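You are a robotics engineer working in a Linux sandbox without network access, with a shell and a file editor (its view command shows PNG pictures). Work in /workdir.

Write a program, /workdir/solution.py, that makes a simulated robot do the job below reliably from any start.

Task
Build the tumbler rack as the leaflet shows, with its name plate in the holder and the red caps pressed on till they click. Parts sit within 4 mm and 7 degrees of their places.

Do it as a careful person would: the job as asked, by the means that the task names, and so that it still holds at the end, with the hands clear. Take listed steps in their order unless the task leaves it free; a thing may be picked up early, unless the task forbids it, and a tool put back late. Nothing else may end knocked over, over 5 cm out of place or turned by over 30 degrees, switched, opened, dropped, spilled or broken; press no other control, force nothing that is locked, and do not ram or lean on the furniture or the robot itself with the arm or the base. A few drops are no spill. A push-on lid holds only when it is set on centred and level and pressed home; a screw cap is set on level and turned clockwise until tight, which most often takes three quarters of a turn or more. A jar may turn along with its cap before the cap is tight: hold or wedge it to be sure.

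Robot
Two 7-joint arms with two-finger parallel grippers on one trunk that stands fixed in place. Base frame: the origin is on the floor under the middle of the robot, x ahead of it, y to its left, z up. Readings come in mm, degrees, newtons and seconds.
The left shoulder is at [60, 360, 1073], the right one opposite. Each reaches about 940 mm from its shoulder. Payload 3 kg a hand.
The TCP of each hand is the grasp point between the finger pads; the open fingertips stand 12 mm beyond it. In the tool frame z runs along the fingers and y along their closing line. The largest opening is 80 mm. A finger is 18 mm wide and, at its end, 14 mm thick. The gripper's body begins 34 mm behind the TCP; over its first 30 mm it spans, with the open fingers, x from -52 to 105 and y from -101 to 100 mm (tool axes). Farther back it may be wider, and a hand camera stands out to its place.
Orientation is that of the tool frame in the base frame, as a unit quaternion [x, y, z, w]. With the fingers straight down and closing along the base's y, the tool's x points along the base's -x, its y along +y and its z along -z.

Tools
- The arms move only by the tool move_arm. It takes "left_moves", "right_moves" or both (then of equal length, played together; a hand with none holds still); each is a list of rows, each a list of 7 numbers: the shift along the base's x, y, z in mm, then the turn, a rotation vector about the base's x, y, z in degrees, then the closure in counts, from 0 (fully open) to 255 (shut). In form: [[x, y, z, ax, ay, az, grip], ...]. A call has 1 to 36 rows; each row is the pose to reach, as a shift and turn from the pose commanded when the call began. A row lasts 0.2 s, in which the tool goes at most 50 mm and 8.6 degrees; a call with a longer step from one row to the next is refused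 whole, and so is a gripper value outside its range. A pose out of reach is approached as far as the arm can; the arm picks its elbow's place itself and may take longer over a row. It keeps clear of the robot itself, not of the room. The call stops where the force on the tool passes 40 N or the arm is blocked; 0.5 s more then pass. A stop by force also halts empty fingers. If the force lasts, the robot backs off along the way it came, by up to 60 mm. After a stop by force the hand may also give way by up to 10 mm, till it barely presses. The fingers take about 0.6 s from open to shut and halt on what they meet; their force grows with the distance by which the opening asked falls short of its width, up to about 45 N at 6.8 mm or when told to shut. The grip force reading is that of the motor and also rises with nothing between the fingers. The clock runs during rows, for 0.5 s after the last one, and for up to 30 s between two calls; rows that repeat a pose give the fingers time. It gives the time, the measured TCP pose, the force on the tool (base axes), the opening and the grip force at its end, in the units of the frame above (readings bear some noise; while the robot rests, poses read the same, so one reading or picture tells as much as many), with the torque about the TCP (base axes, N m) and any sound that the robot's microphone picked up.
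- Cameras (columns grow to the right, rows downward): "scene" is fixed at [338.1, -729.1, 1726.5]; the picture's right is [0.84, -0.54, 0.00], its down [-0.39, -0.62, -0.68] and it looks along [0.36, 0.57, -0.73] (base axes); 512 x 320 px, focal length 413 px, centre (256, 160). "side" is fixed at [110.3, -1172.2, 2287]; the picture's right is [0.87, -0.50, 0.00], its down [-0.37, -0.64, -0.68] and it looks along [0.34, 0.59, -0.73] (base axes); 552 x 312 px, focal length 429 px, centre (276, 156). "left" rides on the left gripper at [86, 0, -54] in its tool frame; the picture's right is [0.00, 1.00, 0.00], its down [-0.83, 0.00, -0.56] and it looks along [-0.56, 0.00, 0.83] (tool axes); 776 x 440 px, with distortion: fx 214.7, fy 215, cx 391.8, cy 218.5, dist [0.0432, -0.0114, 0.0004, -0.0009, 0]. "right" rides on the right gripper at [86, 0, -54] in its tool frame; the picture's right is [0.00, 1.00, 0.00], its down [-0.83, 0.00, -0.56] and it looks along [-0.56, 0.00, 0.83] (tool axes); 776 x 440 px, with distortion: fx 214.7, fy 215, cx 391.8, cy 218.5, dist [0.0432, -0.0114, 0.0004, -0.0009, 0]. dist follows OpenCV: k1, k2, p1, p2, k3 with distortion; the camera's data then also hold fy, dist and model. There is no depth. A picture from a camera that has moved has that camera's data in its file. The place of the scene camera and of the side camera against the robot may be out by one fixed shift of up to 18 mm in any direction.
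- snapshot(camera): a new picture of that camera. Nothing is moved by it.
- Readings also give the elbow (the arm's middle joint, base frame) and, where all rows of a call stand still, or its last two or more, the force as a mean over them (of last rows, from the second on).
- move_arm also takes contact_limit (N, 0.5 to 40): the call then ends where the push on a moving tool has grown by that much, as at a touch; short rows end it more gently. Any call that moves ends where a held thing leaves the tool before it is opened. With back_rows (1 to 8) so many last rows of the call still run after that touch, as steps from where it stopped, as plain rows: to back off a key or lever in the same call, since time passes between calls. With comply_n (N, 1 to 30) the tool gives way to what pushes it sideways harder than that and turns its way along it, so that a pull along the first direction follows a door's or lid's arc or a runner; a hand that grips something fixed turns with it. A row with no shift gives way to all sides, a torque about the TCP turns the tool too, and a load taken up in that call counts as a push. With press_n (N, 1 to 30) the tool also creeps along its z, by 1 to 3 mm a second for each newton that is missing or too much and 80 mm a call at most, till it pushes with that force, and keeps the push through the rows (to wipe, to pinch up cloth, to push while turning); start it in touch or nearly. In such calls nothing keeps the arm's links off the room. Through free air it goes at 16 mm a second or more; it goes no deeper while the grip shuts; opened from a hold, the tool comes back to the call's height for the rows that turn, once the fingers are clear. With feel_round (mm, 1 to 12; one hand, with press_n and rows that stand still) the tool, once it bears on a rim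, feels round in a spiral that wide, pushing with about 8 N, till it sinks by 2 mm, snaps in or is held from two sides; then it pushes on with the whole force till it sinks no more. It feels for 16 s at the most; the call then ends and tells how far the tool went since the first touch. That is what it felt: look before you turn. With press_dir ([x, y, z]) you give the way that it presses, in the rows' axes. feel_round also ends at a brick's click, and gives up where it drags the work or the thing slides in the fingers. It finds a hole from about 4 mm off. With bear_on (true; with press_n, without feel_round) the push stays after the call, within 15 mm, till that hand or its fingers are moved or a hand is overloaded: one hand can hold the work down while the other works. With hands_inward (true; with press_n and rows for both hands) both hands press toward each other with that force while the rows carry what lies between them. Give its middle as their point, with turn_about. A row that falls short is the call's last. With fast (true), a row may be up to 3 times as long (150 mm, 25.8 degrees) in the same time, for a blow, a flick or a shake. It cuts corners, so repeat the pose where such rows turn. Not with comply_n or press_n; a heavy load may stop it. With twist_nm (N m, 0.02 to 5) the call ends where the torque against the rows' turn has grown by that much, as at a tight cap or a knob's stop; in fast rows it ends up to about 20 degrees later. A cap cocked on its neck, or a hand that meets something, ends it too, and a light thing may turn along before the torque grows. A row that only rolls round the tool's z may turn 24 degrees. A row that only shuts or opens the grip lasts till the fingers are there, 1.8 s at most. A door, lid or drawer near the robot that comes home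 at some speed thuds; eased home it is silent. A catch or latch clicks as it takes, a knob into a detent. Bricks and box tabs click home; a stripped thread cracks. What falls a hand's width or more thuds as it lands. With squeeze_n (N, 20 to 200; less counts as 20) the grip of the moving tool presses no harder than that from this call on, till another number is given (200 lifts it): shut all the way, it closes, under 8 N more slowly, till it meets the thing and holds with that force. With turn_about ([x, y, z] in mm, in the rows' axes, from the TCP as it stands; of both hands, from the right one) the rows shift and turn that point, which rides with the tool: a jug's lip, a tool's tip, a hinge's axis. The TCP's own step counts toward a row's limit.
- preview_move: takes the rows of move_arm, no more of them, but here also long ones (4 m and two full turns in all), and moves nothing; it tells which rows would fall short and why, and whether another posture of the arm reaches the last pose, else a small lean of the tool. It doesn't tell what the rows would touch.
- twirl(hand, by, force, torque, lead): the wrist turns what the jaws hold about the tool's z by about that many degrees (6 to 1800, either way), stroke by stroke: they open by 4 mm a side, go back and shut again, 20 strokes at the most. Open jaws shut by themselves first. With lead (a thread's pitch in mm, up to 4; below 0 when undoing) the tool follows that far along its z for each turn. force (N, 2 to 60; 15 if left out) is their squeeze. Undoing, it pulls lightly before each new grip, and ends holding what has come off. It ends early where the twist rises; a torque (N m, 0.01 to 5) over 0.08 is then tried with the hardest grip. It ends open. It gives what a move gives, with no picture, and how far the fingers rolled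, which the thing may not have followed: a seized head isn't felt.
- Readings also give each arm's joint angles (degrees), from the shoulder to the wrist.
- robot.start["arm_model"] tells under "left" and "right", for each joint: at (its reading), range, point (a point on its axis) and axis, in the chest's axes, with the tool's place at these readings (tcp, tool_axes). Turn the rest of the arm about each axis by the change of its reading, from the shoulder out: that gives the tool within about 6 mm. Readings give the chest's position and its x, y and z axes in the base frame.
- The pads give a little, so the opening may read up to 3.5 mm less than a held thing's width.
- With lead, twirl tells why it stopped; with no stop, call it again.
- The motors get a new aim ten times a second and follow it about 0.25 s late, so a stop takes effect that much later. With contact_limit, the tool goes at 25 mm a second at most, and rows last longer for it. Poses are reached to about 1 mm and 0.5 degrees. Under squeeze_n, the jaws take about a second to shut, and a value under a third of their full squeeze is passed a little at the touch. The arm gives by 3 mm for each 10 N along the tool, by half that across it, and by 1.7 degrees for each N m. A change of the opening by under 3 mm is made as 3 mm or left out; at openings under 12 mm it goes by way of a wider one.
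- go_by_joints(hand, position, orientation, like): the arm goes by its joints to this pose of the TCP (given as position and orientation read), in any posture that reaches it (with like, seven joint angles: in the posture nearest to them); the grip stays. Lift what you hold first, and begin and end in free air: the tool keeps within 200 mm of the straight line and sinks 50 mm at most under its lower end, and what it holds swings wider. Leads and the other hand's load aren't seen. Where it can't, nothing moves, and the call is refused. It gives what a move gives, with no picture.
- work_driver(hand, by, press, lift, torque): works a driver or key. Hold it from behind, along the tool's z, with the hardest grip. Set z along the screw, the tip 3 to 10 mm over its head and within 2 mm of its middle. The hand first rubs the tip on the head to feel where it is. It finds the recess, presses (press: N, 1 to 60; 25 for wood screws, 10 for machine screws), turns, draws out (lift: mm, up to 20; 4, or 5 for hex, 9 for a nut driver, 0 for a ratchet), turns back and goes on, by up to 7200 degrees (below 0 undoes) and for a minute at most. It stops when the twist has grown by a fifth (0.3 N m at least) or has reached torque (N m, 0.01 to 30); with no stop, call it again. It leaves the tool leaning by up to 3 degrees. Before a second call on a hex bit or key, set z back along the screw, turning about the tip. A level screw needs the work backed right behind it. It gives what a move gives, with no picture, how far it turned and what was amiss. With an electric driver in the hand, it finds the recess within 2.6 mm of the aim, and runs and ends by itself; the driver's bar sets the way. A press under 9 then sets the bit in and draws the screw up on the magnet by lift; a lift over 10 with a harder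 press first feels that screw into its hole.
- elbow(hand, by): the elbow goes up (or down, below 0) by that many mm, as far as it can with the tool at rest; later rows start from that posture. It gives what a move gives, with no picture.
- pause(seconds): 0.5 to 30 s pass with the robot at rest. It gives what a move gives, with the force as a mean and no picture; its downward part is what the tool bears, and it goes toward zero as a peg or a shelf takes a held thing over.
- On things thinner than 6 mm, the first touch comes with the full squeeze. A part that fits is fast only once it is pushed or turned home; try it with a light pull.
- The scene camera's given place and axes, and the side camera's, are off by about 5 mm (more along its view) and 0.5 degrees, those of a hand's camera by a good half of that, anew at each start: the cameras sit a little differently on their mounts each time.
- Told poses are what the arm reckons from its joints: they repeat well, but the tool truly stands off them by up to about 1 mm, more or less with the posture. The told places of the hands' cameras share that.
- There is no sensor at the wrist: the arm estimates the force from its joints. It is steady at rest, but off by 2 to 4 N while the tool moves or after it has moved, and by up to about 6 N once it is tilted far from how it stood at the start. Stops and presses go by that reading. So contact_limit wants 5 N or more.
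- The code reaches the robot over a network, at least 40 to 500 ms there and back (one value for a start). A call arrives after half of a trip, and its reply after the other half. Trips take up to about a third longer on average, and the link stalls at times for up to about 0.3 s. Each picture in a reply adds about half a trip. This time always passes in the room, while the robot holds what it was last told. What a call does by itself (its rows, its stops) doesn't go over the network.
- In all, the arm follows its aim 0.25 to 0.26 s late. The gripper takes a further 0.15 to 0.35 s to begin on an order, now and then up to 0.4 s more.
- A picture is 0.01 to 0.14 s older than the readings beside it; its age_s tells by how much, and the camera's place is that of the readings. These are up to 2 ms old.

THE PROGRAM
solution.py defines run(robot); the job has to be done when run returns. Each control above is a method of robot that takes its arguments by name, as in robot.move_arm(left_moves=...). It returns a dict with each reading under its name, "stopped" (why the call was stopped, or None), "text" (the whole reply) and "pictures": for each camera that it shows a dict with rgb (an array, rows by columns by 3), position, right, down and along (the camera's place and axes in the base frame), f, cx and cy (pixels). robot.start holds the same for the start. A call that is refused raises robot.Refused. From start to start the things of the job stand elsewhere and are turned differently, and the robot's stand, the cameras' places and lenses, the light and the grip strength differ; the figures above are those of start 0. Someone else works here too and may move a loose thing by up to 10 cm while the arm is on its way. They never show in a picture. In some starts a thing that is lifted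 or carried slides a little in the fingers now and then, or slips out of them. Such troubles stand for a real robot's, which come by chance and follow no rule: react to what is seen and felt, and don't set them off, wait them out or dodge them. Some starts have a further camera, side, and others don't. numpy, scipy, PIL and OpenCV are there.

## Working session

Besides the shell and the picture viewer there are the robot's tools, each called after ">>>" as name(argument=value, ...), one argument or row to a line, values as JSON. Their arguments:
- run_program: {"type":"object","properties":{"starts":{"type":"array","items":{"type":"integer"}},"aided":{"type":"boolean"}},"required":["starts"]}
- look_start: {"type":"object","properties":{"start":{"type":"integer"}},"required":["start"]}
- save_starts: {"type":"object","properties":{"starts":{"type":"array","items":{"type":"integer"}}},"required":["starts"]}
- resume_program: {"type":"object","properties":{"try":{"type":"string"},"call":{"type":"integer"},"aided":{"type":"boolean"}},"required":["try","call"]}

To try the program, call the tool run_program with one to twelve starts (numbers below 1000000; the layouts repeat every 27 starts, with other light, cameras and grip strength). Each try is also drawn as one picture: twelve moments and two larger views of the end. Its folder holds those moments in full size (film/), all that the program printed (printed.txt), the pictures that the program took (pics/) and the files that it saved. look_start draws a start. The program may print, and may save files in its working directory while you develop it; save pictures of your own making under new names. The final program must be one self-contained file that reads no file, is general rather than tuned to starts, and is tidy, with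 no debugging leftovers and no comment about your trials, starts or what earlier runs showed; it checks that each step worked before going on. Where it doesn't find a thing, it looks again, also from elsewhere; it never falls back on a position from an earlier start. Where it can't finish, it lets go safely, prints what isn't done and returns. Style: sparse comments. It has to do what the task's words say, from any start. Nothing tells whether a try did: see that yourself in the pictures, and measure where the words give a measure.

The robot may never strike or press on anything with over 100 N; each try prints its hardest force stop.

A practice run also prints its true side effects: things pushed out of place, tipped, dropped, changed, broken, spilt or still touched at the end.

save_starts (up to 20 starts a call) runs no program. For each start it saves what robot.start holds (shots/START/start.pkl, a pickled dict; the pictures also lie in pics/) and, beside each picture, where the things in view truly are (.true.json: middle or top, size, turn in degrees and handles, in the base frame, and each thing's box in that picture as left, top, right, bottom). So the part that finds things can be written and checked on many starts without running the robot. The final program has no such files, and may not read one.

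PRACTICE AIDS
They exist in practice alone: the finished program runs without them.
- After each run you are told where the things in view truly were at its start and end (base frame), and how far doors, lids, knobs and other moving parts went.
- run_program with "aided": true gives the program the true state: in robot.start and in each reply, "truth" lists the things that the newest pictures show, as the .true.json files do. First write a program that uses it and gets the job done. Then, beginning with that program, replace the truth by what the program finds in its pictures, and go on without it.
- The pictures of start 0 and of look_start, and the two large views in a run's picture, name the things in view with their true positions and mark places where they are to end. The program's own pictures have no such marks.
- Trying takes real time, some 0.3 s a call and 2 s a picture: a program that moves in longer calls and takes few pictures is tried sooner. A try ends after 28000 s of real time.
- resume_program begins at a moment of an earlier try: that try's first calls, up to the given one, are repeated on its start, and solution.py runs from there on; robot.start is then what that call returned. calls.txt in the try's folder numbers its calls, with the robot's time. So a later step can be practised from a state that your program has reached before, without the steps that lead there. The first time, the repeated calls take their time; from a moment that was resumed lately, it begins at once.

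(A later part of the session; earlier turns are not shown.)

```bash
cd /workdir; cat src/80_build.py
```

```text
# ---------------------------------------------------------------- the job

PARK = {hand: tool_at((540, 430 * side, 1010)) for hand, side in SIDE.items()}
LOOKOUTS = ((620, 180, 20), (750, 240, 95), (770, 440, 20), (800, 280, -10), (610, 20, 0), (740, 90, 55), (620, 380, 30))
STEPS = (PLATE, POST, WALL, LOWER, UPPER, CAP)
HOVER = 12.0
CAP_PRESS = 30.0
PATIENCE = 5


def lookout(hand, x, y, inward, attempt):
    return tool_at((x - 20 * (attempt % 4), y * SIDE[hand], 985 + 12 * (attempt % 3)), -inward * SIDE[hand])


class Builder:
    def __init__(self, robot):
        self.arms = Arms(robot)
        self.scene = Scene(self.arms)
        self.held = {}  # the part in a hand, posed in the tool's frame
        self.shunned = {hand: [] for hand in HANDS}  # tool poses that did not work
        self.last_seen = np.zeros(3)
        self.searches = itertools.count()

    # Getting about

    def body(self, hand):
        held = self.held.get(hand)
        gap = max(self.arms.gap(hand), self.arms.opening[hand])
        return join([hand_boxes(round(gap)), box(-9, 9, -gap / 2, gap / 2, -34, 12), held.boxes if held else NO_BOXES])

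    def route(self, hand, goal):
        """The rows to a pose, and the room that hand and arm take along them."""
        body = self.body(hand)
        rows = route(hand, self.arms.aim[hand], goal, body, self.scene.obstacles(), hand in self.held)
        return rows, join([placed(pose, body) for pose in rows] + [arm_boxes(hand, pose) for pose in rows])

    def park(self, hand):
        if not close_to(self.arms.aim[hand], PARK[hand], 15, 10):
            self.check(self.arms.play({hand: self.route(hand, PARK[hand])[0]}))
            self.arms.unwind(hand)

    def travel(self, hand, goal, felt=0):
        """Goes to a pose; the last felt millimetres down to it are gone by touch."""
        rows, room = self.route(hand, raised(goal, felt))
        if clearance(room, self.arms.boxes(OTHER[hand])) < 25:
            self.park(OTHER[hand])
        self.check(self.arms.play({hand: rows}))
        if not close_to(self.arms.tool(hand), rows[-1], 5, 3):
            self.shunned[hand].append(goal)
            raise Setback(f"the {hand} arm fell short")
        if felt:
            self.check(self.arms.move(hand, goal, contact_limit=9))

    def mind_forearm(self, hand, *poses):
        """Gives up nearby poses at which the forearm, turned as it is now, would touch something."""
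        last_joint = self.arms.reading[hand + "_joint angles"][6]
        boxes = join(wrist_boxes(hand, pose, last_joint) for pose in poses)
        if clearance(boxes, join([self.scene.ground, self.scene.screens()])) < 3:
            self.shunned[hand] += poses[:1] * 3
            raise Setback(f"the {hand} forearm has no room")

    def check(self, stopped, expected=False):
        """Raises a setback if a held part is gone or if a move ended early where that is not expected."""
        for hand, held in list(self.held.items()):
            self.last_seen = apply(self.arms.tool(hand), held.middle)
            if self.arms.gap(hand) < 2 or "left the tool" in (stopped or ""):
                del self.held[hand]
                raise Setback(f"the {held.shape.name} slipped out")
        if stopped and not expected:
            raise Setback("an arm was stopped")

    # Looking round

    def look_from(self, hand, pose):
        self.arms.opening[hand] = OPEN
        self.travel(hand, pose)
        return self.scene.look(hand)

    def watch(self, hand, point):
        """A picture by this hand of the point, taken along the other hand's closing line if it can be."""
        arms = self.arms
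        other = OTHER[hand]
        closing = arms.tool(other)[:3, 1]
        busy = join([arms.boxes(other), placed(arms.tool(other), self.body(other))])
        things = self.scene.screens()
        choices = []
        for heading, distance, height in itertools.product(range(-135, 136, 15), (190, 230, 280), (50, 90, 140)):
            ahead = turn(Z * heading)[:3, 0]
            tool = tool_at(point - distance * ahead + height * Z, heading, 30)
            cost = (strain(hand, tool) - 5 * abs(ahead @ closing) + (distance + height) / 50
                    + norm(step_between(arms.aim[hand], tool)) / 300)
            choices.append((cost, tool))
        for cost, tool in sorted(choices, key=lambda choice: choice[0]):
            room = join([placed(tool, hand_boxes(OPEN)), arm_boxes(hand, tool)])
            if cost < np.inf and min(clearance(room, busy), clearance(room, things)) > 35:
                rows, room = self.route(hand, tool)
                if clearance(room, busy) > 25 and arms.can_follow(hand, [tool]):
                    arms.opening[hand] = OPEN
                    self.check(arms.play({hand: rows}))
                    return [self.scene.look(hand)]
        return []

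    def survey(self):
        scene, views, attempt = self.scene, [], next(self.searches)
        for place in LOOKOUTS[:4]:
            self.check(self.arms.move_both({hand: [lookout(hand, *place, attempt)] * 2 for hand in HANDS}))
            views += [scene.look(hand) for hand in HANDS]
        scene.map_table(views)
        scene.find_in_stands(views)
        self.last_seen = scene.mats["right"][:3, 3]
        for shape in (POST, CAP):
            scene.find_scattered(shape, [view for view in views if view.hand == "right"], self.last_seen, 330)
        return True

    def seek_rack(self):
        scene, attempt = self.scene, next(self.searches)
        for place, hand in itertools.product(sorted(LOOKOUTS, key=lambda place: place[1])[:3], HANDS):
            if scene.rack_missed and hand not in self.held:
                view = self.look_from(hand, lookout(hand, *place, attempt))
                with contextlib.suppress(Setback):
                    scene.register(view, scene.floor[:3, 3])

    def seek(self, shape):
        """Looks from ever more places, and ever farther round, until all parts of this shape are found."""
        scene, views, attempt = self.scene, [], next(self.searches)
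        places = sorted(((hand, lookout(hand, *place, attempt)) for hand in HANDS for place in LOOKOUTS),
                        key=lambda place: norm(apply(place[1], -40 * X) - self.last_seen))
        for count, radius in ((3, 230), (5, 330), (8, 500), (14, 1200)):
            for hand, pose in sorted(places[len(views):count], key=lambda place: place[0]):
                views.append(self.look_from(hand, pose))
            with contextlib.suppress(Setback):
                scene.register(min(views, key=lambda view: norm(view.eye - scene.floor[:3, 3])), scene.floor[:3, 3])
            scene.follow_mats(views)
            scene.forget_absent(views)
            scene.find_in_stands(views)
            scene.find_scattered(shape, views, self.last_seen, radius)
            if not scene.missing(shape):
                break
        scene.panel_lost = shape in PANELS and scene.missing(shape) > 0

    # Handling the parts

    def drag(self, hand, start, end, force):
        """Sets the fingertips on a thing and draws it along, a little too far as the arm gives."""
        arms = self.arms
        self.travel(hand, raised(start, 10))
        self.mind_forearm(hand, start, end)
        arms.move(hand, raised(start, -4), contact_limit=6)
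        lead = force / 3 * unit(step_between(start, end)[:3]) + Z * (arms.aim[hand][2, 3] - start[2, 3])
        arms.move(hand, moved(end, lead), stride=7, press_n=force, press_dir=[0, 0, -1])
        arms.withdraw(hand, 110 * Z)

    def shove(self, plan):
        self.arms.opening[plan.hand] = 0
        self.drag(plan.hand, plan.part.pose @ plan.grasp.pose, plan.target @ plan.grasp.pose, 7)
        self.shunned[plan.hand].append(plan.part.pose @ plan.grasp.pose)
        self.scene.loose.remove(plan.part)
        self.last_seen = apply(plan.target, plan.part.shape.middle)

    def draw_floor_near(self):
        """Slides the floor under the fingertips to where both arms reach all of it."""
        scene, arms = self.scene, self.arms
        goal = scene.work_place()
        off = step_between(scene.floor, goal)
        LOG('floor off', off)  # DEV
        if -10 < off[0] < 6 and abs(off[1]) < 12 and abs(off[5]) < 6:
            return True
        hand = "left" if scene.floor[1, 3] > -30 else "right"
        spot = inv(goal) @ tool_at(goal[:3, 3] + [-2 * GRID, 0, FLOOR_TOP + 12])
        arms.opening[hand] = 4 * GRID - 10
        self.travel(hand, raised(scene.floor @ spot, 110))
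        scene.register(scene.look(hand), scene.floor[:3, 3])
        self.drag(hand, scene.floor @ spot, goal @ spot, 10)
        scene.floor = goal
        scene.register(scene.look(hand), scene.floor[:3, 3])
        return False

    def reachable(self, hand, *poses):
        """Asks the robot whether the arm gets to each pose in turn; one that it does not get to is shunned."""
        path = []
        for pose in poses:
            path += [raised(pose, STAND_OFF), pose, raised(pose, STAND_OFF)]
            if not self.arms.can_follow(hand, path):
                self.shunned[hand] += [pose] * 3
                return False
        return True

    def choose(self, shape):
        """The best plan for the part in hand, or else for a loose one."""
        for _ in range(12):
            planner = Planner(self.scene, shape, self.shunned)
            ways = planner.openings()
            for hand, held in self.held.items():
                grasp = Grasp(inv(held.pose), round(self.arms.gap(hand)), OPEN, 0)
                ways = planner.onward(Plan(hand, Part(shape, self.arms.tool(hand) @ held.pose), grasp))
            cost, plan = cheapest(ways)
            if not plan:
                return None
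            pick, place = plan.part.pose @ plan.grasp.pose, plan.target @ plan.grasp.pose
            LOG('PLAN' if not self.held else ' plan', shape.name, plan.hand, cost, 'from', plan.part.pose, 'to', plan.target, 'seat' if plan.seat else 'HANDOVER' if plan.next_grasp else 'SPOT' if plan.grasp.width else 'SHOVE', 'grasp', plan.grasp.pose[:3, 3], plan.grasp[1:3], lean_and_heading(plan.hand, pick).round(), lean_and_heading(plan.hand, place).round(), spare_reach(plan.hand, pick), spare_reach(plan.hand, place))  # DEV
            self.park(OTHER[plan.hand])
            if self.reachable(plan.hand, *[pick] * (not self.held), place):
                return plan
        return None

    def straddle(self, plan):
        """Tool poses that bring the fingers round a part; one that barely fits is first pushed by one finger."""
        tool = plan.part.pose @ plan.grasp.pose
        if plan.grasp.opening <= OPEN:
            return [tool]
        skew = plan.grasp.pose[2, 1] * plan.grasp.pose[2, 2]
        side = -np.sign(skew if abs(skew) > 0.01 else tool[2, 1] + 1e-6)
        tip = shift(0, side * 52, 12)
        return [tool @ shift(y=side * out) @ tip @ turn(X * side * roll) @ inv(tip) for roll, out in ((5, 3), (5, -4), (0, -5.5))]

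    def take(self, plan):
        scene, arms = self.scene, self.arms
        hand, part, grasp = plan[:3]
        out, self.last_seen = way_out(part.pose @ grasp.pose), part.middle
        arms.opening[hand] = min(grasp.opening, OPEN)
        self.travel(hand, moved(part.pose @ grasp.pose, out * STAND_OFF))
        scene.confirm(scene.look(hand), part)
        poses = self.straddle(plan)
        self.mind_forearm(hand, *poses)
        self.shunned[hand].append(poses[0])
        above = min(max((corners(part.boxes) - poses[0][:3, 3]) @ out) + 22, STAND_OFF - 5)
        self.check(arms.move(hand, moved(poses[0], out * above), stride=15))
        for pose in poses:
            stopped = arms.move_exactly(hand, *[moved(pose, out * (above - 3))] * (pose is poses[0]), pose, contact_limit=8)
            self.check(stopped, expected=step_between(pose, arms.tool(hand))[:3] @ out < 2.5)
        self.seize(hand, part, grasp)
        self.shunned[hand].pop()
        scene.loose.remove(part)
        self.check(arms.nudge(hand, Z * 28, stride=10))
        if plan.seat and part.shape in PANELS and any(other.shape in PANELS for other in scene.loose):
            self.slew(plan)

    def slew(self, plan):
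        """Turns a panel askew before it goes over the others, so that it cannot get wedged between them."""
        hand, tool = plan.hand, self.arms.aim[plan.hand]
        swing = lean_and_heading(hand, plan.target @ plan.grasp.pose)[3] - lean_and_heading(hand, tool)[3]
        askew = moved(tool, np.r_[0, 0, 68, 0, 0, 35 if swing > 35 else -35])
        if self.scene.level(plan.part.middle) == TABLE + MAT_TOP and strain(hand, askew) < 3:
            self.travel(hand, askew)

    def seize(self, hand, part, grasp):
        arms = self.arms
        arms.grip(hand, 0)
        if not max(0.65 * grasp.width - 1, grasp.width - 14) < arms.gap(hand) < grasp.width + 4:
            raise Setback(f"the fingers missed the {part.shape.name}")
        self.held[hand] = Part(part.shape, clamped(part.shape, inv(arms.tool(hand)) @ part.pose, arms.gap(hand)))

    def release(self, hand, direction=None):
        arms = self.arms
        self.held.pop(hand, None)
        arms.grip(hand, arms.gap(hand) + 13)
        direction = way_out(arms.tool(hand)) if direction is None else direction
        arms.withdraw(hand, 65 * direction)

    def measure_held(self, hand, views, play=0.3):
        held, tool = self.held[hand], self.arms.tool(hand)
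        fit = fit_held(held.shape, held.pose, tool, self.arms.gap(hand), views, self.scene.screens(), play)
        LOG('  held', fit.score, np.array(fit.scores) * 100, fit.count, step_between(held.pose @ shift(*held.shape.middle), inv(tool) @ fit.pose @ shift(*held.shape.middle)), fit.doubt, fit.state[6:])  # DEV
        if fit.score > 0.45:
            held.pose = inv(tool) @ fit.pose
        return fit

    def hand_over(self, plan):
        arms, scene = self.arms, self.scene
        giver, taker, grasp = plan.hand, OTHER[plan.hand], plan.next_grasp
        held, waiting = self.held[giver], plan.target @ grasp.pose @ shift(z=-STAND_OFF)
        self.travel(giver, plan.target @ plan.grasp.pose)
        path = [waiting @ shift(z=-60), waiting]
        if not arms.can_follow(taker, path + [plan.target @ grasp.pose]):
            self.shunned[taker] += [plan.target @ grasp.pose] * 3
            return
        arms.opening[taker] = min(grasp.width + 20, OPEN)
        self.check(arms.play({taker: halting(taker, [arms.aim[taker], *path])}))
        fit = self.measure_held(giver, [scene.look(giver), scene.look(taker)], play=1.2)
        if close_to(fit.pose @ grasp.pose, plan.target @ grasp.pose, 12, 8):
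            part = Part(held.shape, moved(fit.pose, fit.state[9:]))
            self.check(arms.move_exactly(taker, part.pose @ grasp.pose @ shift(z=-35)))
            self.check(arms.move_exactly(taker, part.pose @ grasp.pose, contact_limit=8))
            self.seize(taker, part, grasp)
            self.release(giver, -arms.tool(giver)[:3, 2])
            giver, taker = taker, giver
        self.check(arms.nudge(taker, -80 * arms.tool(taker)[:3, 2]))

    def sight(self, hand, point, watched):
        """Measures the held part against the rack, and returns the rack's pose as this hand has it."""
        scene, held, tool = self.scene, self.held[hand], self.arms.tool(hand)
        views = self.watch(OTHER[hand], apply(tool, held.middle)) if watched else []
        views.append(scene.look(hand))
        floors = [scene.register(view, point, grown(placed(tool, held.boxes), 3)) for view in views]
        for view, floor in zip(views, floors):
            view.camera = floors[-1] @ inv(floor) @ view.camera
        self.measure_held(hand, views)
        return floors[-1]

    def height_over(self, hand, target):
        return (self.arms.tool(hand) @ self.held[hand].pose)[2, 3] - target[2, 3]

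    def lower(self, hand, target, depth):
        arms, goal = self.arms, target @ inv(self.held[hand].pose)
        self.mind_forearm(hand, goal)
        self.check(arms.move_exactly(hand, raised(goal, depth + 9), raised(goal, depth + 5)))
        self.check(arms.move_exactly(hand, raised(goal, depth + 2), raised(goal, -3), contact_limit=10), expected=True)
        LOG('  lowered', step_between(target, arms.tool(hand) @ self.held[hand].pose))  # DEV

    def insert(self, plan):
        scene, arms = self.scene, self.arms
        hand, seat = plan.hand, plan.seat
        held, place, planned = self.held[hand], inv(scene.floor) @ plan.target, plan.target @ plan.grasp.pose
        self.travel(hand, raised(planned, seat.depth + HOVER), felt=10)
        target = self.sight(hand, plan.target[:3, 3] + Z * seat.depth, seat.tries or seat.shape.period == 180) @ place
        seat.tries += 1
        if not close_to(target @ inv(held.pose), planned, 10, 7):
            return
        arms.clicked = False
        self.lower(hand, target, seat.depth)
        short = self.height_over(hand, target)
        if seat.shape is CAP and short < seat.depth - 2:
            self.check(arms.play({hand: [arms.aim[hand]] * 8}, press_n=CAP_PRESS, press_dir=[0, 0, -1]), expected=True)
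            LOG('  pressed', step_between(target, arms.tool(hand) @ held.pose), arms.clicked)  # DEV
        if seat.shape is CAP and arms.clicked:
            seat.filled = True
            self.release(hand)
        elif seat.shape is not CAP and -2.3 < short < 3:
            self.release(hand)
            self.verify(hand, seat)
        else:
            self.shunned[hand] += [planned] * (seat.tries > 1)
            self.check(arms.withdraw(hand, Z * (seat.depth + HOVER - short)))

    def verify(self, hand, seat):
        scene, views = self.scene, []
        point, room = apply(scene.floor, seat.middle), placed(scene.floor, seat.boxes)
        for look in (lambda: [scene.look(hand)], lambda: self.watch(OTHER[hand], point)):
            views += [scene.align(view, point, room) for view in look()]
            part, off = scene.inspect(views, seat)
            if off < 3:
                seat.filled = True
                return
        scene.loose += [part] if part else []
        raise Setback(f"the {seat.shape.name} is not in its place")

    def set_down(self, plan):
        self.travel(plan.hand, raised(plan.target @ plan.grasp.pose, 25))
        self.measure_held(plan.hand, [self.scene.look(plan.hand)])
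        self.lower(plan.hand, plan.target, 5)
        self.release(plan.hand)
        self.scene.loose.append(Part(plan.part.shape, plan.target))

    def put_aside(self, hand):
        """Puts the held part down as it hangs, on the nearest free place."""
        scene, arms, body = self.scene, self.arms, self.body(hand)
        tool = arms.tool(hand)
        if tool[2, 2] > -0.6:
            tool = tool_at(tool[:3, 3], lean_and_heading(hand, tool)[3])
        low = raised(tool, TABLE + 25 - corners(placed(tool, body))[:, 2].min())
        offsets = lattice((600, -400), (800, 400), 40).reshape(-1, 2) + (0, scene.floor[1, 3]) - low[:2, 3]
        for spot in (shift(*offset) @ low for offset in sorted(offsets, key=norm)):
            if strain(hand, spot) < np.inf and clearance(placed(spot, grown(body, 25)), scene.screens()) > 0:
                self.travel(hand, spot)
                break
        self.check(arms.nudge(hand, Z * (TABLE - arms.aim[hand][2, 3]), contact_limit=6), expected=True)
        self.release(hand)

    def back_off(self):
        """Frees the hands after a setback."""
        arms, things = self.arms, self.scene.obstacles()
        for hand in HANDS:
            with contextlib.suppress(Setback):
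                if hand in self.held:
                    self.check(arms.withdraw(hand, 35 * Z))
                    self.measure_held(hand, [self.scene.look(hand)])
            if hand not in self.held and (not arms.opening[hand] or clearance(placed(arms.tool(hand), self.body(hand)), things) < 10):
                self.release(hand)

    def advance(self, shape, wanted):
        """Takes one step with a part of this shape; true once fewer than wanted are left to fit."""
        if not self.held: LOG.mark(self.scene)  # DEV
        if self.scene.rack_missed > 1:
            self.seek_rack()
        if not self.held and self.scene.missing(shape):
            self.seek(shape)
        if len(self.scene.open_seats(shape)) < wanted:
            return True
        plan = self.choose(shape)
        if not plan:
            for hand in list(self.held):
                self.put_aside(hand)
            self.scene.loose = [part for part in self.scene.loose if part.shape is not shape]
            raise Setback(f"no way is found to bring the next {shape.name} to its place")
        if not plan.grasp.width:
            self.shove(plan)
        elif not self.held:
            self.take(plan)
        elif plan.seat:
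            self.insert(plan)
        elif plan.next_grasp:
            self.hand_over(plan)
        else:
            self.set_down(plan)
        return len(self.scene.open_seats(shape)) < wanted

    def persist(self, action, rounds):
        """Repeats an action until it reports that it is done, unless one setback keeps coming back."""
        setbacks = collections.Counter()
        for _ in range(rounds):
            try:
                if action():
                    return
            except (Setback, ValueError) as setback:
                print(f"Setback: {setback}.")
                LOG('SETBACK', setback, '' if isinstance(setback, Setback) else traceback.format_exc())  # DEV
                self.back_off()
                setbacks[str(setback)] += 1
                if setbacks[str(setback)] > PATIENCE:
                    break
        raise Setback("too many tries have failed")

    def build(self):
        if self.arms.reading['time_s'] > 1:  # DEV
            name = min(os.listdir('/workdir/resume'), key=lambda n: abs(float(n[:-4]) - self.arms.reading['time_s'])); LOG('RESUME', name, self.arms.reading['time_s'])  # DEV
            LOG.restore(self.scene, pickle.load(open('/workdir/resume/' + name, 'rb'))); self.survey = lambda: True  # DEV
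            if any(seat.filled for seat in self.scene.seats): self.draw_floor_near = lambda: True  # DEV
        self.persist(self.survey, 4)
        LOG.mark(self.scene)  # DEV
        with contextlib.suppress(Setback):
            self.persist(self.draw_floor_near, 5)
        for shape in STEPS:
            self.last_seen = self.scene.mats["left" if shape in PANELS else "right"][:3, 3]
            while wanted := len(self.scene.open_seats(shape)):
                self.persist(functools.partial(self.advance, shape, wanted), 40)

    def finish(self):
        for hand in list(self.held):
            with contextlib.suppress(Setback):
                self.put_aside(hand)
        for hand in HANDS:
            with contextlib.suppress(Setback):
                self.back_off()
                self.park(hand)
        undone = collections.Counter(seat.shape.name for seat in self.scene.seats if not seat.filled)
        print("Not fitted: " + ", ".join(f"{n} x {name}" for name, n in undone.items()) if undone else "The rack is built.")


def run(robot):
    robot = LOG.start(robot)  # DEV
    builder = Builder(robot)
    try:
        builder.build()
    except Setback as setback:
        print(f"Giving up: {setback}.")
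    finally:
        builder.finish()
```

```bash
cd /workdir; cat src/00_head.py src/10_geom.py src/20_shapes.py src/30_view.py
```

```text
"""Builds the tumbler rack: name plate, posts, walls, lower and upper dividers, caps.

Lengths are in mm and angles in degrees; poses are 4x4 matrices in the base frame.
"""
import collections
import contextlib
import copy
import functools
import heapq
import itertools
import re

import cv2
import numpy as np
from scipy import ndimage
from scipy.optimize import least_squares
from scipy.spatial.transform import Rotation

X, Y, Z = np.eye(3)
TABLE = 740.0
HANDS = ("right", "left")
OTHER = {"left": "right", "right": "left"}
SIDE = {"left": 1, "right": -1}


class Setback(Exception):
    """A step did not work out; it may be tried again after a new look."""


# ---------------------------------------------------------------- geometry

def norm(v):
    return np.linalg.norm(v, axis=-1)


def unit(v):
    v = np.asarray(v, float)
    return v / np.maximum(norm(v), 1e-9)[..., None]


def shift(x=0.0, y=0.0, z=0.0):
    pose = np.eye(4)
    pose[:3, 3] = x, y, z
    return pose


def turn(vector):
    pose = np.eye(4)
    pose[:3, :3] = cv2.Rodrigues(np.radians(np.asarray(vector, float)))[0]
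    return pose


def upright(x, y, z, yaw=0.0):
    return shift(x, y, z) @ turn(Z * yaw)


def inv(pose):
    back = np.eye(4)
    back[:3, :3] = pose[:3, :3].T
    back[:3, 3] = -pose[:3, :3].T @ pose[:3, 3]
    return back


def apply(pose, points):
    return np.asarray(points, float) @ pose[:3, :3].T + pose[:3, 3]


def moved(pose, step):
    """The pose shifted by step[:3] and turned about its own origin by step[3:]."""
    new = pose.copy()
    new[:3, 3] += step[:3]
    if len(step) > 3:
        new[:3, :3] = turn(step[3:6])[:3, :3] @ pose[:3, :3]
    return new


def step_between(a, b):
    spin = Rotation.from_matrix(b[:3, :3] @ a[:3, :3].T).as_rotvec(degrees=True)
    return np.r_[b[:3, 3] - a[:3, 3], spin]


def close_to(a, b, distance, angle):
    step = step_between(a, b)
    return norm(step[:3]) < distance and norm(step[3:]) < angle


def raised(pose, by):
    return shift(z=by) @ pose


def yaw_of(pose):
    return np.degrees(np.arctan2(pose[1, 0], pose[0, 0]))


def tilt_of(pose):
    return np.degrees(np.arccos(np.clip(pose[2, 2], -1, 1)))


def wrap(angle, period=360.0):
    return (angle + period / 2) % period - period / 2


def tool_at(point, heading=0.0, pitch=0.0):
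    """A tool pose with the camera facing along heading and the fingers pitched that way."""
    return upright(*point, heading) @ turn(Y * (180 - pitch))


def box(x0, x1, y0, y1, z0, z1):
    """A box as rows: middle, its three axes, half sizes."""
    low, high = np.array([x0, y0, z0], float), np.array([x1, y1, z1], float)
    return np.vstack([(low + high) / 2, np.eye(3), np.abs(high - low) / 2])[None]


NO_BOXES = np.zeros((0, 5, 3))
CORNERS = np.array(list(itertools.product((-1, 1), repeat=3)), float)


def join(groups):
    return np.concatenate([NO_BOXES, *groups])


def placed(pose, boxes):
    new = boxes.copy()
    new[:, :4] = boxes[:, :4] @ pose[:3, :3].T
    new[:, 0] += pose[:3, 3]
    return new


def grown(boxes, by):
    new = boxes.copy()
    new[:, 4] += by
    return new


def corners(boxes):
    return (boxes[:, None, 0] + (CORNERS * boxes[:, None, 4]) @ boxes[:, 1:4]).reshape(-1, 3)


def clearances(a, b, enough=40.0):
    """For each box of a, a lower bound on its distance from the boxes of b, by separating axes."""
    span_a = np.einsum("nij,ni->nj", np.abs(a[:, 1:4]), a[:, 4])
    span_b = np.einsum("nij,ni->nj", np.abs(b[:, 1:4]), b[:, 4])
    apart = (np.abs(a[:, None, 0] - b[None, :, 0]) - span_a[:, None] - span_b[None]).max(-1)
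    least = np.full(len(a), float(enough))
    i, j = np.nonzero(apart < enough)
    if len(i):
        a, b = a[i], b[j]
        between = b[:, 0] - a[:, 0]
        crossed = np.cross(a[:, 1:4, None], b[:, None, 1:4]).reshape(-1, 9, 3)
        axes = unit(np.concatenate([a[:, 1:4], b[:, 1:4], crossed + 1e-6, between[:, None] + 1e-6], 1))
        gap = np.abs(np.einsum("nkj,nj->nk", axes, between))
        for one in (a, b):
            gap -= np.einsum("nki,ni->nk", np.abs(axes @ one[:, 1:4].transpose(0, 2, 1)), one[:, 4])
        np.minimum.at(least, i, np.maximum(gap.max(1), apart[i, j]))
    return least


def clearance(a, b, enough=40.0):
    return clearances(a, b, enough).min()


def free_sight(eye, rays, boxes):
    """How far each unit ray from the eye goes before it meets a box."""
    free = np.full(len(rays), 5000, np.float32)
    for middle, *axes, half in boxes:
        to_box, axes = middle - eye, np.array(axes)
        tangent = to_box @ to_box - half @ half
        near = np.nonzero(rays @ to_box > (np.sqrt(tangent) if tangent > 0 else -np.inf))[0]
        if len(near):
            start, way = -axes @ to_box, rays[near] @ axes.T + 1e-9
            t0, t1 = (-half - start) / way, (half - start) / way
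            enter, leave = np.minimum(t0, t1).max(1), np.maximum(t0, t1).min(1)
            free[near] = np.minimum(free[near], np.where((enter < leave) & (enter > 0), enter, np.inf))
    return free


def hidden(points, eye, boxes):
    return free_sight(eye, unit(points - eye), boxes) < norm(points - eye)


def inside(points, boxes):
    within = np.zeros(len(points), bool)
    for middle, *axes, half in boxes:
        within |= (np.abs((points - middle) @ np.array(axes).T) < half).all(1)
    return within


# ---------------------------------------------------------------- the parts
# Each part has its origin in the middle of its underside. An edge sample is a row of
# point, tangent, the normals of its two faces, and 1 where the first face is the brighter.

POST_PITCH, NOTCH, GRID = 118.0, 118.0 / 3, 216 / 11
FLOOR_TOP, TENON, POST_TOP, PEG_TOP = 24.0, 18.0, 98.0, 107.0
MAT_TOP = 8.0


def edge(a, b, first, second, spacing, brighter=0):
    a, b = np.array(a, float), np.array(b, float)
    count = max(1, int(norm(b - a) / spacing))
    points = a + (b - a) * ((np.arange(count) + 1) / (count + 1))[:, None]
    return np.hstack([points, np.tile(np.r_[unit(b - a), unit(first), unit(second), brighter], (count, 1))])


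def rim(outline, z, facing, spacing, brighter=0):
    """The edges round a level face; the outline has the face on its left."""
    rows = []
    for a, b in zip(outline, np.roll(outline, -1, 0)):
        outward = np.cross([b[0] - a[0], b[1] - a[1], 0], Z)
        rows.append(edge([*a, z], [*b, z], Z * facing, outward, spacing, brighter))
    return np.vstack(rows)


def ribs(outline, z0, z1, spacing):
    rows = []
    for a, b, c in zip(np.roll(outline, 1, 0), np.array(outline), np.roll(outline, -1, 0)):
        before, after = np.cross([*(b - a), 0], Z), np.cross([*(c - b), 0], Z)
        if np.cross(before, after)[2] > 0:
            rows.append(edge([*b, z0], [*b, z1], before, after, spacing))
    return np.vstack(rows)


def prism(outline, z0, z1, spacing):
    return np.vstack([rim(outline, z0, -1, spacing), rim(outline, z1, 1, spacing), ribs(outline, z0, z1, spacing)])


def rectangle(x0, x1, y0, y1):
    return [(x0, y0), (x1, y0), (x1, y1), (x0, y1)]


def square(half, x=0.0, y=0.0):
    return rectangle(x - half, x + half, y - half, y + half)


def circle(radius, count):
    angles = np.arange(count) * 2 * np.pi / count
    return np.c_[np.cos(angles), np.sin(angles)] * radius / np.cos(np.pi / count)


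def fourfold(points):
    return [(x * c - y * s, x * s + y * c) for c, s in ((1, 0), (0, 1), (-1, 0), (0, -1)) for x, y in points]


def placed_edges(pose, edges):
    new = edges.copy()
    new[:, :12] = (edges[:, :12].reshape(-1, 3) @ pose[:3, :3].T).reshape(-1, 12)
    new[:, :3] += pose[:3, 3]
    return new


class Shape:
    """Edges to fit, boxes to keep clear of, skin points that show the colour and halo points that do not."""

    def __init__(self, name, colour, edges, boxes, period=360, skin=None, halo=np.zeros((0, 3))):
        self.name, self.colour, self.period, self.halo = name, colour, period, halo
        self.edges, self.boxes = np.vstack(edges), join(boxes)
        self.low, self.high = corners(self.boxes).min(0), corners(self.boxes).max(0)
        self.middle, self.size = (self.low + self.high) / 2, self.high - self.low
        some = self.edges[np.linspace(0, len(self.edges) - 1, 48).astype(int)]
        self.skin = some[:, :3] - some[:, 6:9] - some[:, 9:12] if skin is None else skin

    def swung(self, vector, pivot=None):
        pivot = self.middle if pivot is None else pivot
        return shift(*pivot) @ turn(vector) @ shift(*-pivot)


def face_band(half, z0, z1, spacing):
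    return apply(turn(X * 90), rim(rectangle(-half, half, z0, z1), 0, 1, spacing)[:, :3])


def floor_shape():
    bars = np.arange(-6, 7) * GRID
    gaps = [(max(a + 3, -108), min(b - 3, 108)) for a, b in zip(bars, bars[1:])]
    holes = [rectangle(*u, *v) for u in gaps for v in gaps if min(abs(sum(u)), abs(sum(v))) < 200]
    holes += [square(8.9, *at) for at in square(POST_PITCH)]
    edges = [rim(hole[::-1], FLOOR_TOP, 1, 8, 1) for hole in holes] + [rim(square(135), FLOOR_TOP, 1, 14)]
    return Shape("rack floor", "tan", edges, [box(-135, 135, -135, 135, 0, FLOOR_TOP), HOLDER.boxes])


def post_shape():
    def section(groove):
        return fourfold([(14, -14), (14, -groove), (8, -groove), (8, groove), (14, groove)])
    edges = [rim(section(5.9), POST_TOP, 1, 2.5), rim(section(3.9), TENON, -1, 3), rim(circle(4, 12), PEG_TOP, 1, 9),
             ribs(section(3.9), TENON, POST_TOP - 3, 5), ribs(square(8), 3, TENON, 4)]
    boxes = [box(-14, 14, -14, 14, TENON, POST_TOP), box(-8, 8, -8, 8, 0, TENON), box(-5, 5, -5, 5, POST_TOP, PEG_TOP)]
    return Shape("corner post", "tan", edges, boxes, 90)


def panel_shape(name, colour, half_outline, thickness, window_top, boxes):
    outline = half_outline + [(-x, z) for x, z in half_outline[::-1]]
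    half = thickness / 2
    edges = [rim(outline, side * half, side, 5) for side in (-1, 1)] + [ribs(outline, -half, half, 1.6)]
    for x in np.add.outer([-75.3, 0, 75.3], [-21, -7, 7, 21]).ravel():
        edges += [rim(rectangle(x - 3, x + 3, 12, window_top)[::-1], side * half, side, 20) for side in (-1, 1)]
    return Shape(name, colour, [placed_edges(turn(X * 90), np.vstack(edges))], boxes, 180,
                 face_band(105, 3, 75, 14), face_band(max(outline)[0] + 6, -7, 85, 20))


def notch(mouth, bottom):
    lead = mouth + 3.5 * np.sign(bottom - mouth)
    side = [(5.2, mouth), (3.2, lead), (3.2, bottom)]
    return [(NOTCH + x, z) for x, z in side] + [(NOTCH - x, z) for x, z in side[::-1]]


DIVIDER_END = [(112, 0), (114, 3.5), (114, 59), (124, 59), (126, 62), (126, 78)]
DIVIDER_BOXES = [box(-114, 114, -2.5, 2.5, 0, 59), box(-126, 126, -2.5, 2.5, 59, 78)]
HOLDER = Shape("holder", "tan", [rim(rectangle(-146, -138, -31, 31)[::-1], FLOOR_TOP, 1, 3, 1)],
               [box(-149, -135, -34, 34, 0, FLOOR_TOP)])
FLOOR = floor_shape()
POST = post_shape()
WALL = panel_shape("rack wall", "green", [(107, 0), (109, 3.5), (109, 79)] + notch(79, 57), 6, 63,
                   [box(-109, 109, -3, 3, 0, 79)])
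LOWER = panel_shape("lower divider", "yellow", DIVIDER_END + notch(78, 38), 5, 62, DIVIDER_BOXES)
UPPER = panel_shape("upper divider", "blue", notch(0, 40)[::-1] + DIVIDER_END, 5, 62, DIVIDER_BOXES)
PLATE = Shape("name plate", "ink", [prism(rectangle(-30, 30, -2.5, 2.5), 0, 50, 2.4)],
              [box(-30, 30, -2.5, 2.5, 0, 50)], 180, face_band(23, 36, 39, 3) + 2.5 * Y, face_band(31, 27, 47, 5) + 2.5 * Y)
CAP = Shape("post cap", "red", [rim(circle(17, 40), 0, -1, 9), rim(circle(17, 40), 12, 1, 9)],
            [placed(turn(Z * a), box(-16.6, 16.6, -6.9, 6.9, 0, 14)) for a in (0, 45, 90, 135)], 0)
MAT = Shape("mat", None, [prism(rectangle(-149, 149, -129, 129), 0, MAT_TOP, 6)], [box(-149, 149, -129, 129, 0, MAT_TOP)])
PANELS = (WALL, LOWER, UPPER)


# ---------------------------------------------------------------- pictures

COLOURS = {"tan": (40, 22, 0.13, 0.62), "red": (2, 13, 0.3, 1), "green": (135, 35, 0.25, 1),
           "yellow": (47, 14, 0.5, 1), "blue": (220, 25, 0.3, 1)}  # hue, its spread, least and most saturation
MOUNT = shift(86, 0, -54) @ turn(Y * -34.16) @ turn(Z * 90)


def finger_boxes(gap):
    half = gap / 2
    return join(box(-w, w, s * half, s * (half + thick), z0, z1) for s in (-1, 1)
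                for w, thick, z0, z1 in ((9, 12, 0, 12.3), (9, 14, -8, 0), (10, 17, -13, -8), (10.5, 26.5, -36, -13)))


@functools.cache
def hand_boxes(gap):
    return join([finger_boxes(gap), box(-18, 18, -102, 102, -52, -34), box(-26, 26, -104, 104, -126, -52),
                 box(-53, -26, -20, 20, -88, -46.5), box(26, 80, -10, 10, -98, -66),
                 placed(MOUNT, box(-22, 22, -13, 13, -25, -2)), box(-46, 46, -46, 46, -260, -100)])


class View:
    def __init__(self, picture, camera, screens=NO_BOXES):
        self.picture, self.camera, self.screens = picture, camera, screens
        self.rgb = cv2.GaussianBlur(np.asarray(picture["rgb"], np.float32), (0, 0), 0.6)

    def hsv(self):
        high, low = self.rgb.max(-1), self.rgb.min(-1)
        grey = self.rgb[(high < 235) & (high > 70) & (high - low < 0.2 * high)]
        cast = np.median(grey / grey.mean(-1, keepdims=True), 0) if len(grey) else 1
        return cv2.cvtColor(np.float32(self.rgb / cast / 255), cv2.COLOR_RGB2HSV).transpose(2, 0, 1)

    def mask(self, colour):
        hue, saturation, value = self.hsv
        if colour == "ink":
            paper = cv2.morphologyEx(value, cv2.MORPH_CLOSE, np.ones((9, 9)))
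            return (cv2.blur(value, (3, 3)) < 0.87 * paper) & (paper > 0.25) & (cv2.blur(saturation, (7, 7)) < 0.18)
        middle, spread, least, most = COLOURS[colour]
        return (abs(wrap(hue - middle)) < spread) & (saturation > least) & (saturation <= most) & (value > 0.06)

    def rays(self):
        """Unit rays in the camera's frame, one for each block of 2 x 2 pixels."""
        picture = self.picture
        lens = np.array([[picture["f"], 0, picture["cx"]], [0, picture["fy"], picture["cy"]], [0, 0, 1.0]])
        pixels = np.mgrid[1:self.rgb.shape[0]:2, 1:self.rgb.shape[1]:2][::-1].reshape(2, -1).T.astype(float)
        flat = cv2.undistortPoints(pixels[:, None].copy(), lens, np.array(picture["dist"]))[:, 0]
        return unit(np.c_[flat, np.ones(len(flat))])

    def distances(self, boxes):
        """Per pixel, the distance to the nearest of the boxes."""
        rows, columns = self.rgb.shape[:2]
        free = free_sight(self.eye, self.rays @ self.camera[:3, :3].T, boxes).reshape(rows // 2, -1)
        return cv2.resize(free, (columns, rows), interpolation=cv2.INTER_NEAREST)

    @property
    def eye(self):
        return self.camera[:3, 3]

    def project(self, points):
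        """Pixels of the points, and which of them lie in the picture."""
        local = (points - self.eye) @ self.camera[:3, :3]
        depth = np.maximum(local[..., 2], 1e-3)
        x, y = np.clip(local[..., 0] / depth, -3, 3), np.clip(local[..., 1] / depth, -3, 3)
        k1, k2, p1, p2, k3 = self.picture["dist"]
        r2 = x * x + y * y
        bulge = 1 + r2 * (k1 + r2 * (k2 + r2 * k3))
        u = self.picture["f"] * (x * bulge + 2 * p1 * x * y + p2 * (r2 + 2 * x * x))
        v = self.picture["fy"] * (y * bulge + p1 * (r2 + 2 * y * y) + 2 * p2 * x * y)
        u, v = u + self.picture["cx"] - 0.5, v + self.picture["cy"] - 0.5
        rows, columns = self.rgb.shape[:2]
        return np.stack([u, v], -1), (depth > 10) & (r2 < 3.6) & (u > 4) & (u < columns - 5) & (v > 4) & (v < rows - 5)

    def sees(self, points, screens=NO_BOXES):
        pixels, clear = self.project(points)
        clear[clear] = ~hidden(points[clear], self.eye, join([self.screens, screens]))
        return pixels, clear


def sample(image, pixels):
    flat = pixels.reshape(-1, 2).astype(np.float32)
    padded = np.resize(flat, (-(-max(len(flat), 1) // 512), 512, 2))
    values = cv2.remap(image, padded, None, cv2.INTER_LINEAR, borderMode=cv2.BORDER_REPLICATE)
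    return values.reshape(-1, *image.shape[2:])[:len(flat)].reshape(*pixels.shape[:-1], *image.shape[2:])


def visible_edges(view, shape, pose, screens):
    edges = placed_edges(pose, shape.edges)
    sight = unit(view.eye - edges[:, :3])
    first, second = (sight * edges[:, 6:9]).sum(1), (sight * edges[:, 9:12]).sum(1)
    index = np.nonzero((np.maximum(first, second) > 0.05) & view.project(edges[:, :3])[1]
                       & (np.abs((sight * edges[:, 3:6]).sum(1)) < 0.97))[0]
    lifted = edges[index, :3] + 0.5 * (edges[index, 6:9] + edges[index, 9:12])
    return index[~hidden(lifted, view.eye, join([view.screens, screens, placed(pose, shape.boxes)]))]


class Trace:
    """The picture's edges that lie near the edges of a shape."""

    def __init__(self, view, shape, pose, index, reach):
        edges = placed_edges(pose, shape.edges[index])
        self.view, self.index, self.points = view, index, shape.edges[index, :3]
        self.pixels = view.project(edges[:, :3])[0]
        along = unit(view.project(edges[:, :3] + 0.2 * edges[:, 3:6])[0] - self.pixels)
        self.normals = np.c_[-along[:, 1], along[:, 0]]
        inward = view.project(edges[:, :3] - 0.2 * edges[:, 9:12])[0] - self.pixels
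        self.normals *= np.where((inward * self.normals).sum(1) < 0, -1, 1)[:, None]
        offsets = np.arange(-2 * reach - 2, 2 * reach + 3) / 2
        profile = sample(view.rgb, self.pixels[:, None] + offsets[:, None] * self.normals[:, None])
        change = profile[:, 2:] - profile[:, :-2]
        slope = np.where(edges[:, 12:] != 0, edges[:, 12:] * change.mean(-1), norm(change) / 3 ** 0.5)
        before, here, after = slope[:, :-2], slope[:, 1:-1], slope[:, 2:]
        peak = (here > before) & (here >= after) & (here > 3) & (here > 0.25 * here.max(1, keepdims=True, initial=0))
        self.found = np.where(peak, offsets[2:-2] + 0.25 * (after - before) / np.maximum(2 * here - before - after, 1e-6), 1e3)
        self.strength = np.clip(here / 10, 0, 1)

    def misses(self, pose):
        """Per sample: how far the nearest edge lies from it in pixels, and how plain that edge is."""
        now = ((self.view.project(apply(pose, self.points))[0] - self.pixels) * self.normals).sum(1)
        best = np.abs(self.found - now[:, None]).argmin(1)
        rows = np.arange(len(best))
        return self.found[rows, best] - now, self.strength[rows, best]

    def slopes(self, pose, pivot):
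        points = apply(pose, self.points)
        pixels = self.view.project(points[:, None] + np.vstack([np.zeros(3), 0.1 * np.eye(3)]))[0]
        by_shift = ((pixels[:, 1:] - pixels[:, :1]) * self.normals[:, None]).sum(-1) / 0.1
        return np.hstack([by_shift, np.radians(np.cross(points - pivot, by_shift))])


class Fit:
    """Fits a shape's edges to pictures; slack is the doubt on the guess along and about the frame's axes."""

    def __init__(self, shape, guess, views, slack, screens=NO_BOXES, reaches=(5, 3, 2), frame=None, play=0.3):
        frame = shift(*guess[:3, 3]) if frame is None else frame
        axes = np.kron(np.eye(2), frame[:3, :3])
        prior = np.diag(1 / np.r_[slack, np.full(3 * len(views), play)] ** 2)
        state, pose, normal = np.zeros(len(prior)), guess, prior
        for reach in reaches:
            traces = [Trace(v, shape, pose, visible_edges(v, shape, pose, screens), reach) for v in views]
            for width in (0.7 * reach, 0.5 * reach, 0.35 * reach, 0.25 * reach):
                normal, pull = prior.copy(), -prior @ state
                for k, trace in enumerate(traces):
                    own = np.r_[0:6, 6 + 3 * k:9 + 3 * k]
                    seen = moved(pose, state[own[6:]])
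                    miss, strength = trace.misses(seen)
                    slopes = trace.slopes(seen, frame[:3, 3] + axes[:3, :3] @ state[:3])
                    slopes = np.hstack([slopes @ axes, slopes[:, :3]])
                    weight = strength / (1 + (miss / width) ** 2) ** 2 / max(width, 1.0) ** 2
                    normal[np.ix_(own, own)] += slopes.T @ (slopes * weight[:, None])
                    pull[own] += slopes.T @ (weight * miss)
                state += np.linalg.solve(normal, pull)
                pose = moved(frame, axes @ state[:6]) @ inv(frame) @ guess
        self.pose, self.traces, self.state = pose, traces, state
        self.doubt = np.sqrt(np.diag(np.linalg.inv(normal))[:6])
        hits = [trace.misses(moved(pose, state[6 + 3 * k:9 + 3 * k])) for k, trace in enumerate(traces)]
        hits = [np.minimum(1, 2 * strength) * np.exp(-(miss / 0.9) ** 2) for miss, strength in hits]
        self.scores = [h.sum() / max(len(h), 12) for h in hits]
        self.count = sum(len(h) for h in hits)
        self.score = sum(h.sum() for h in hits) / max(self.count, 20)
```

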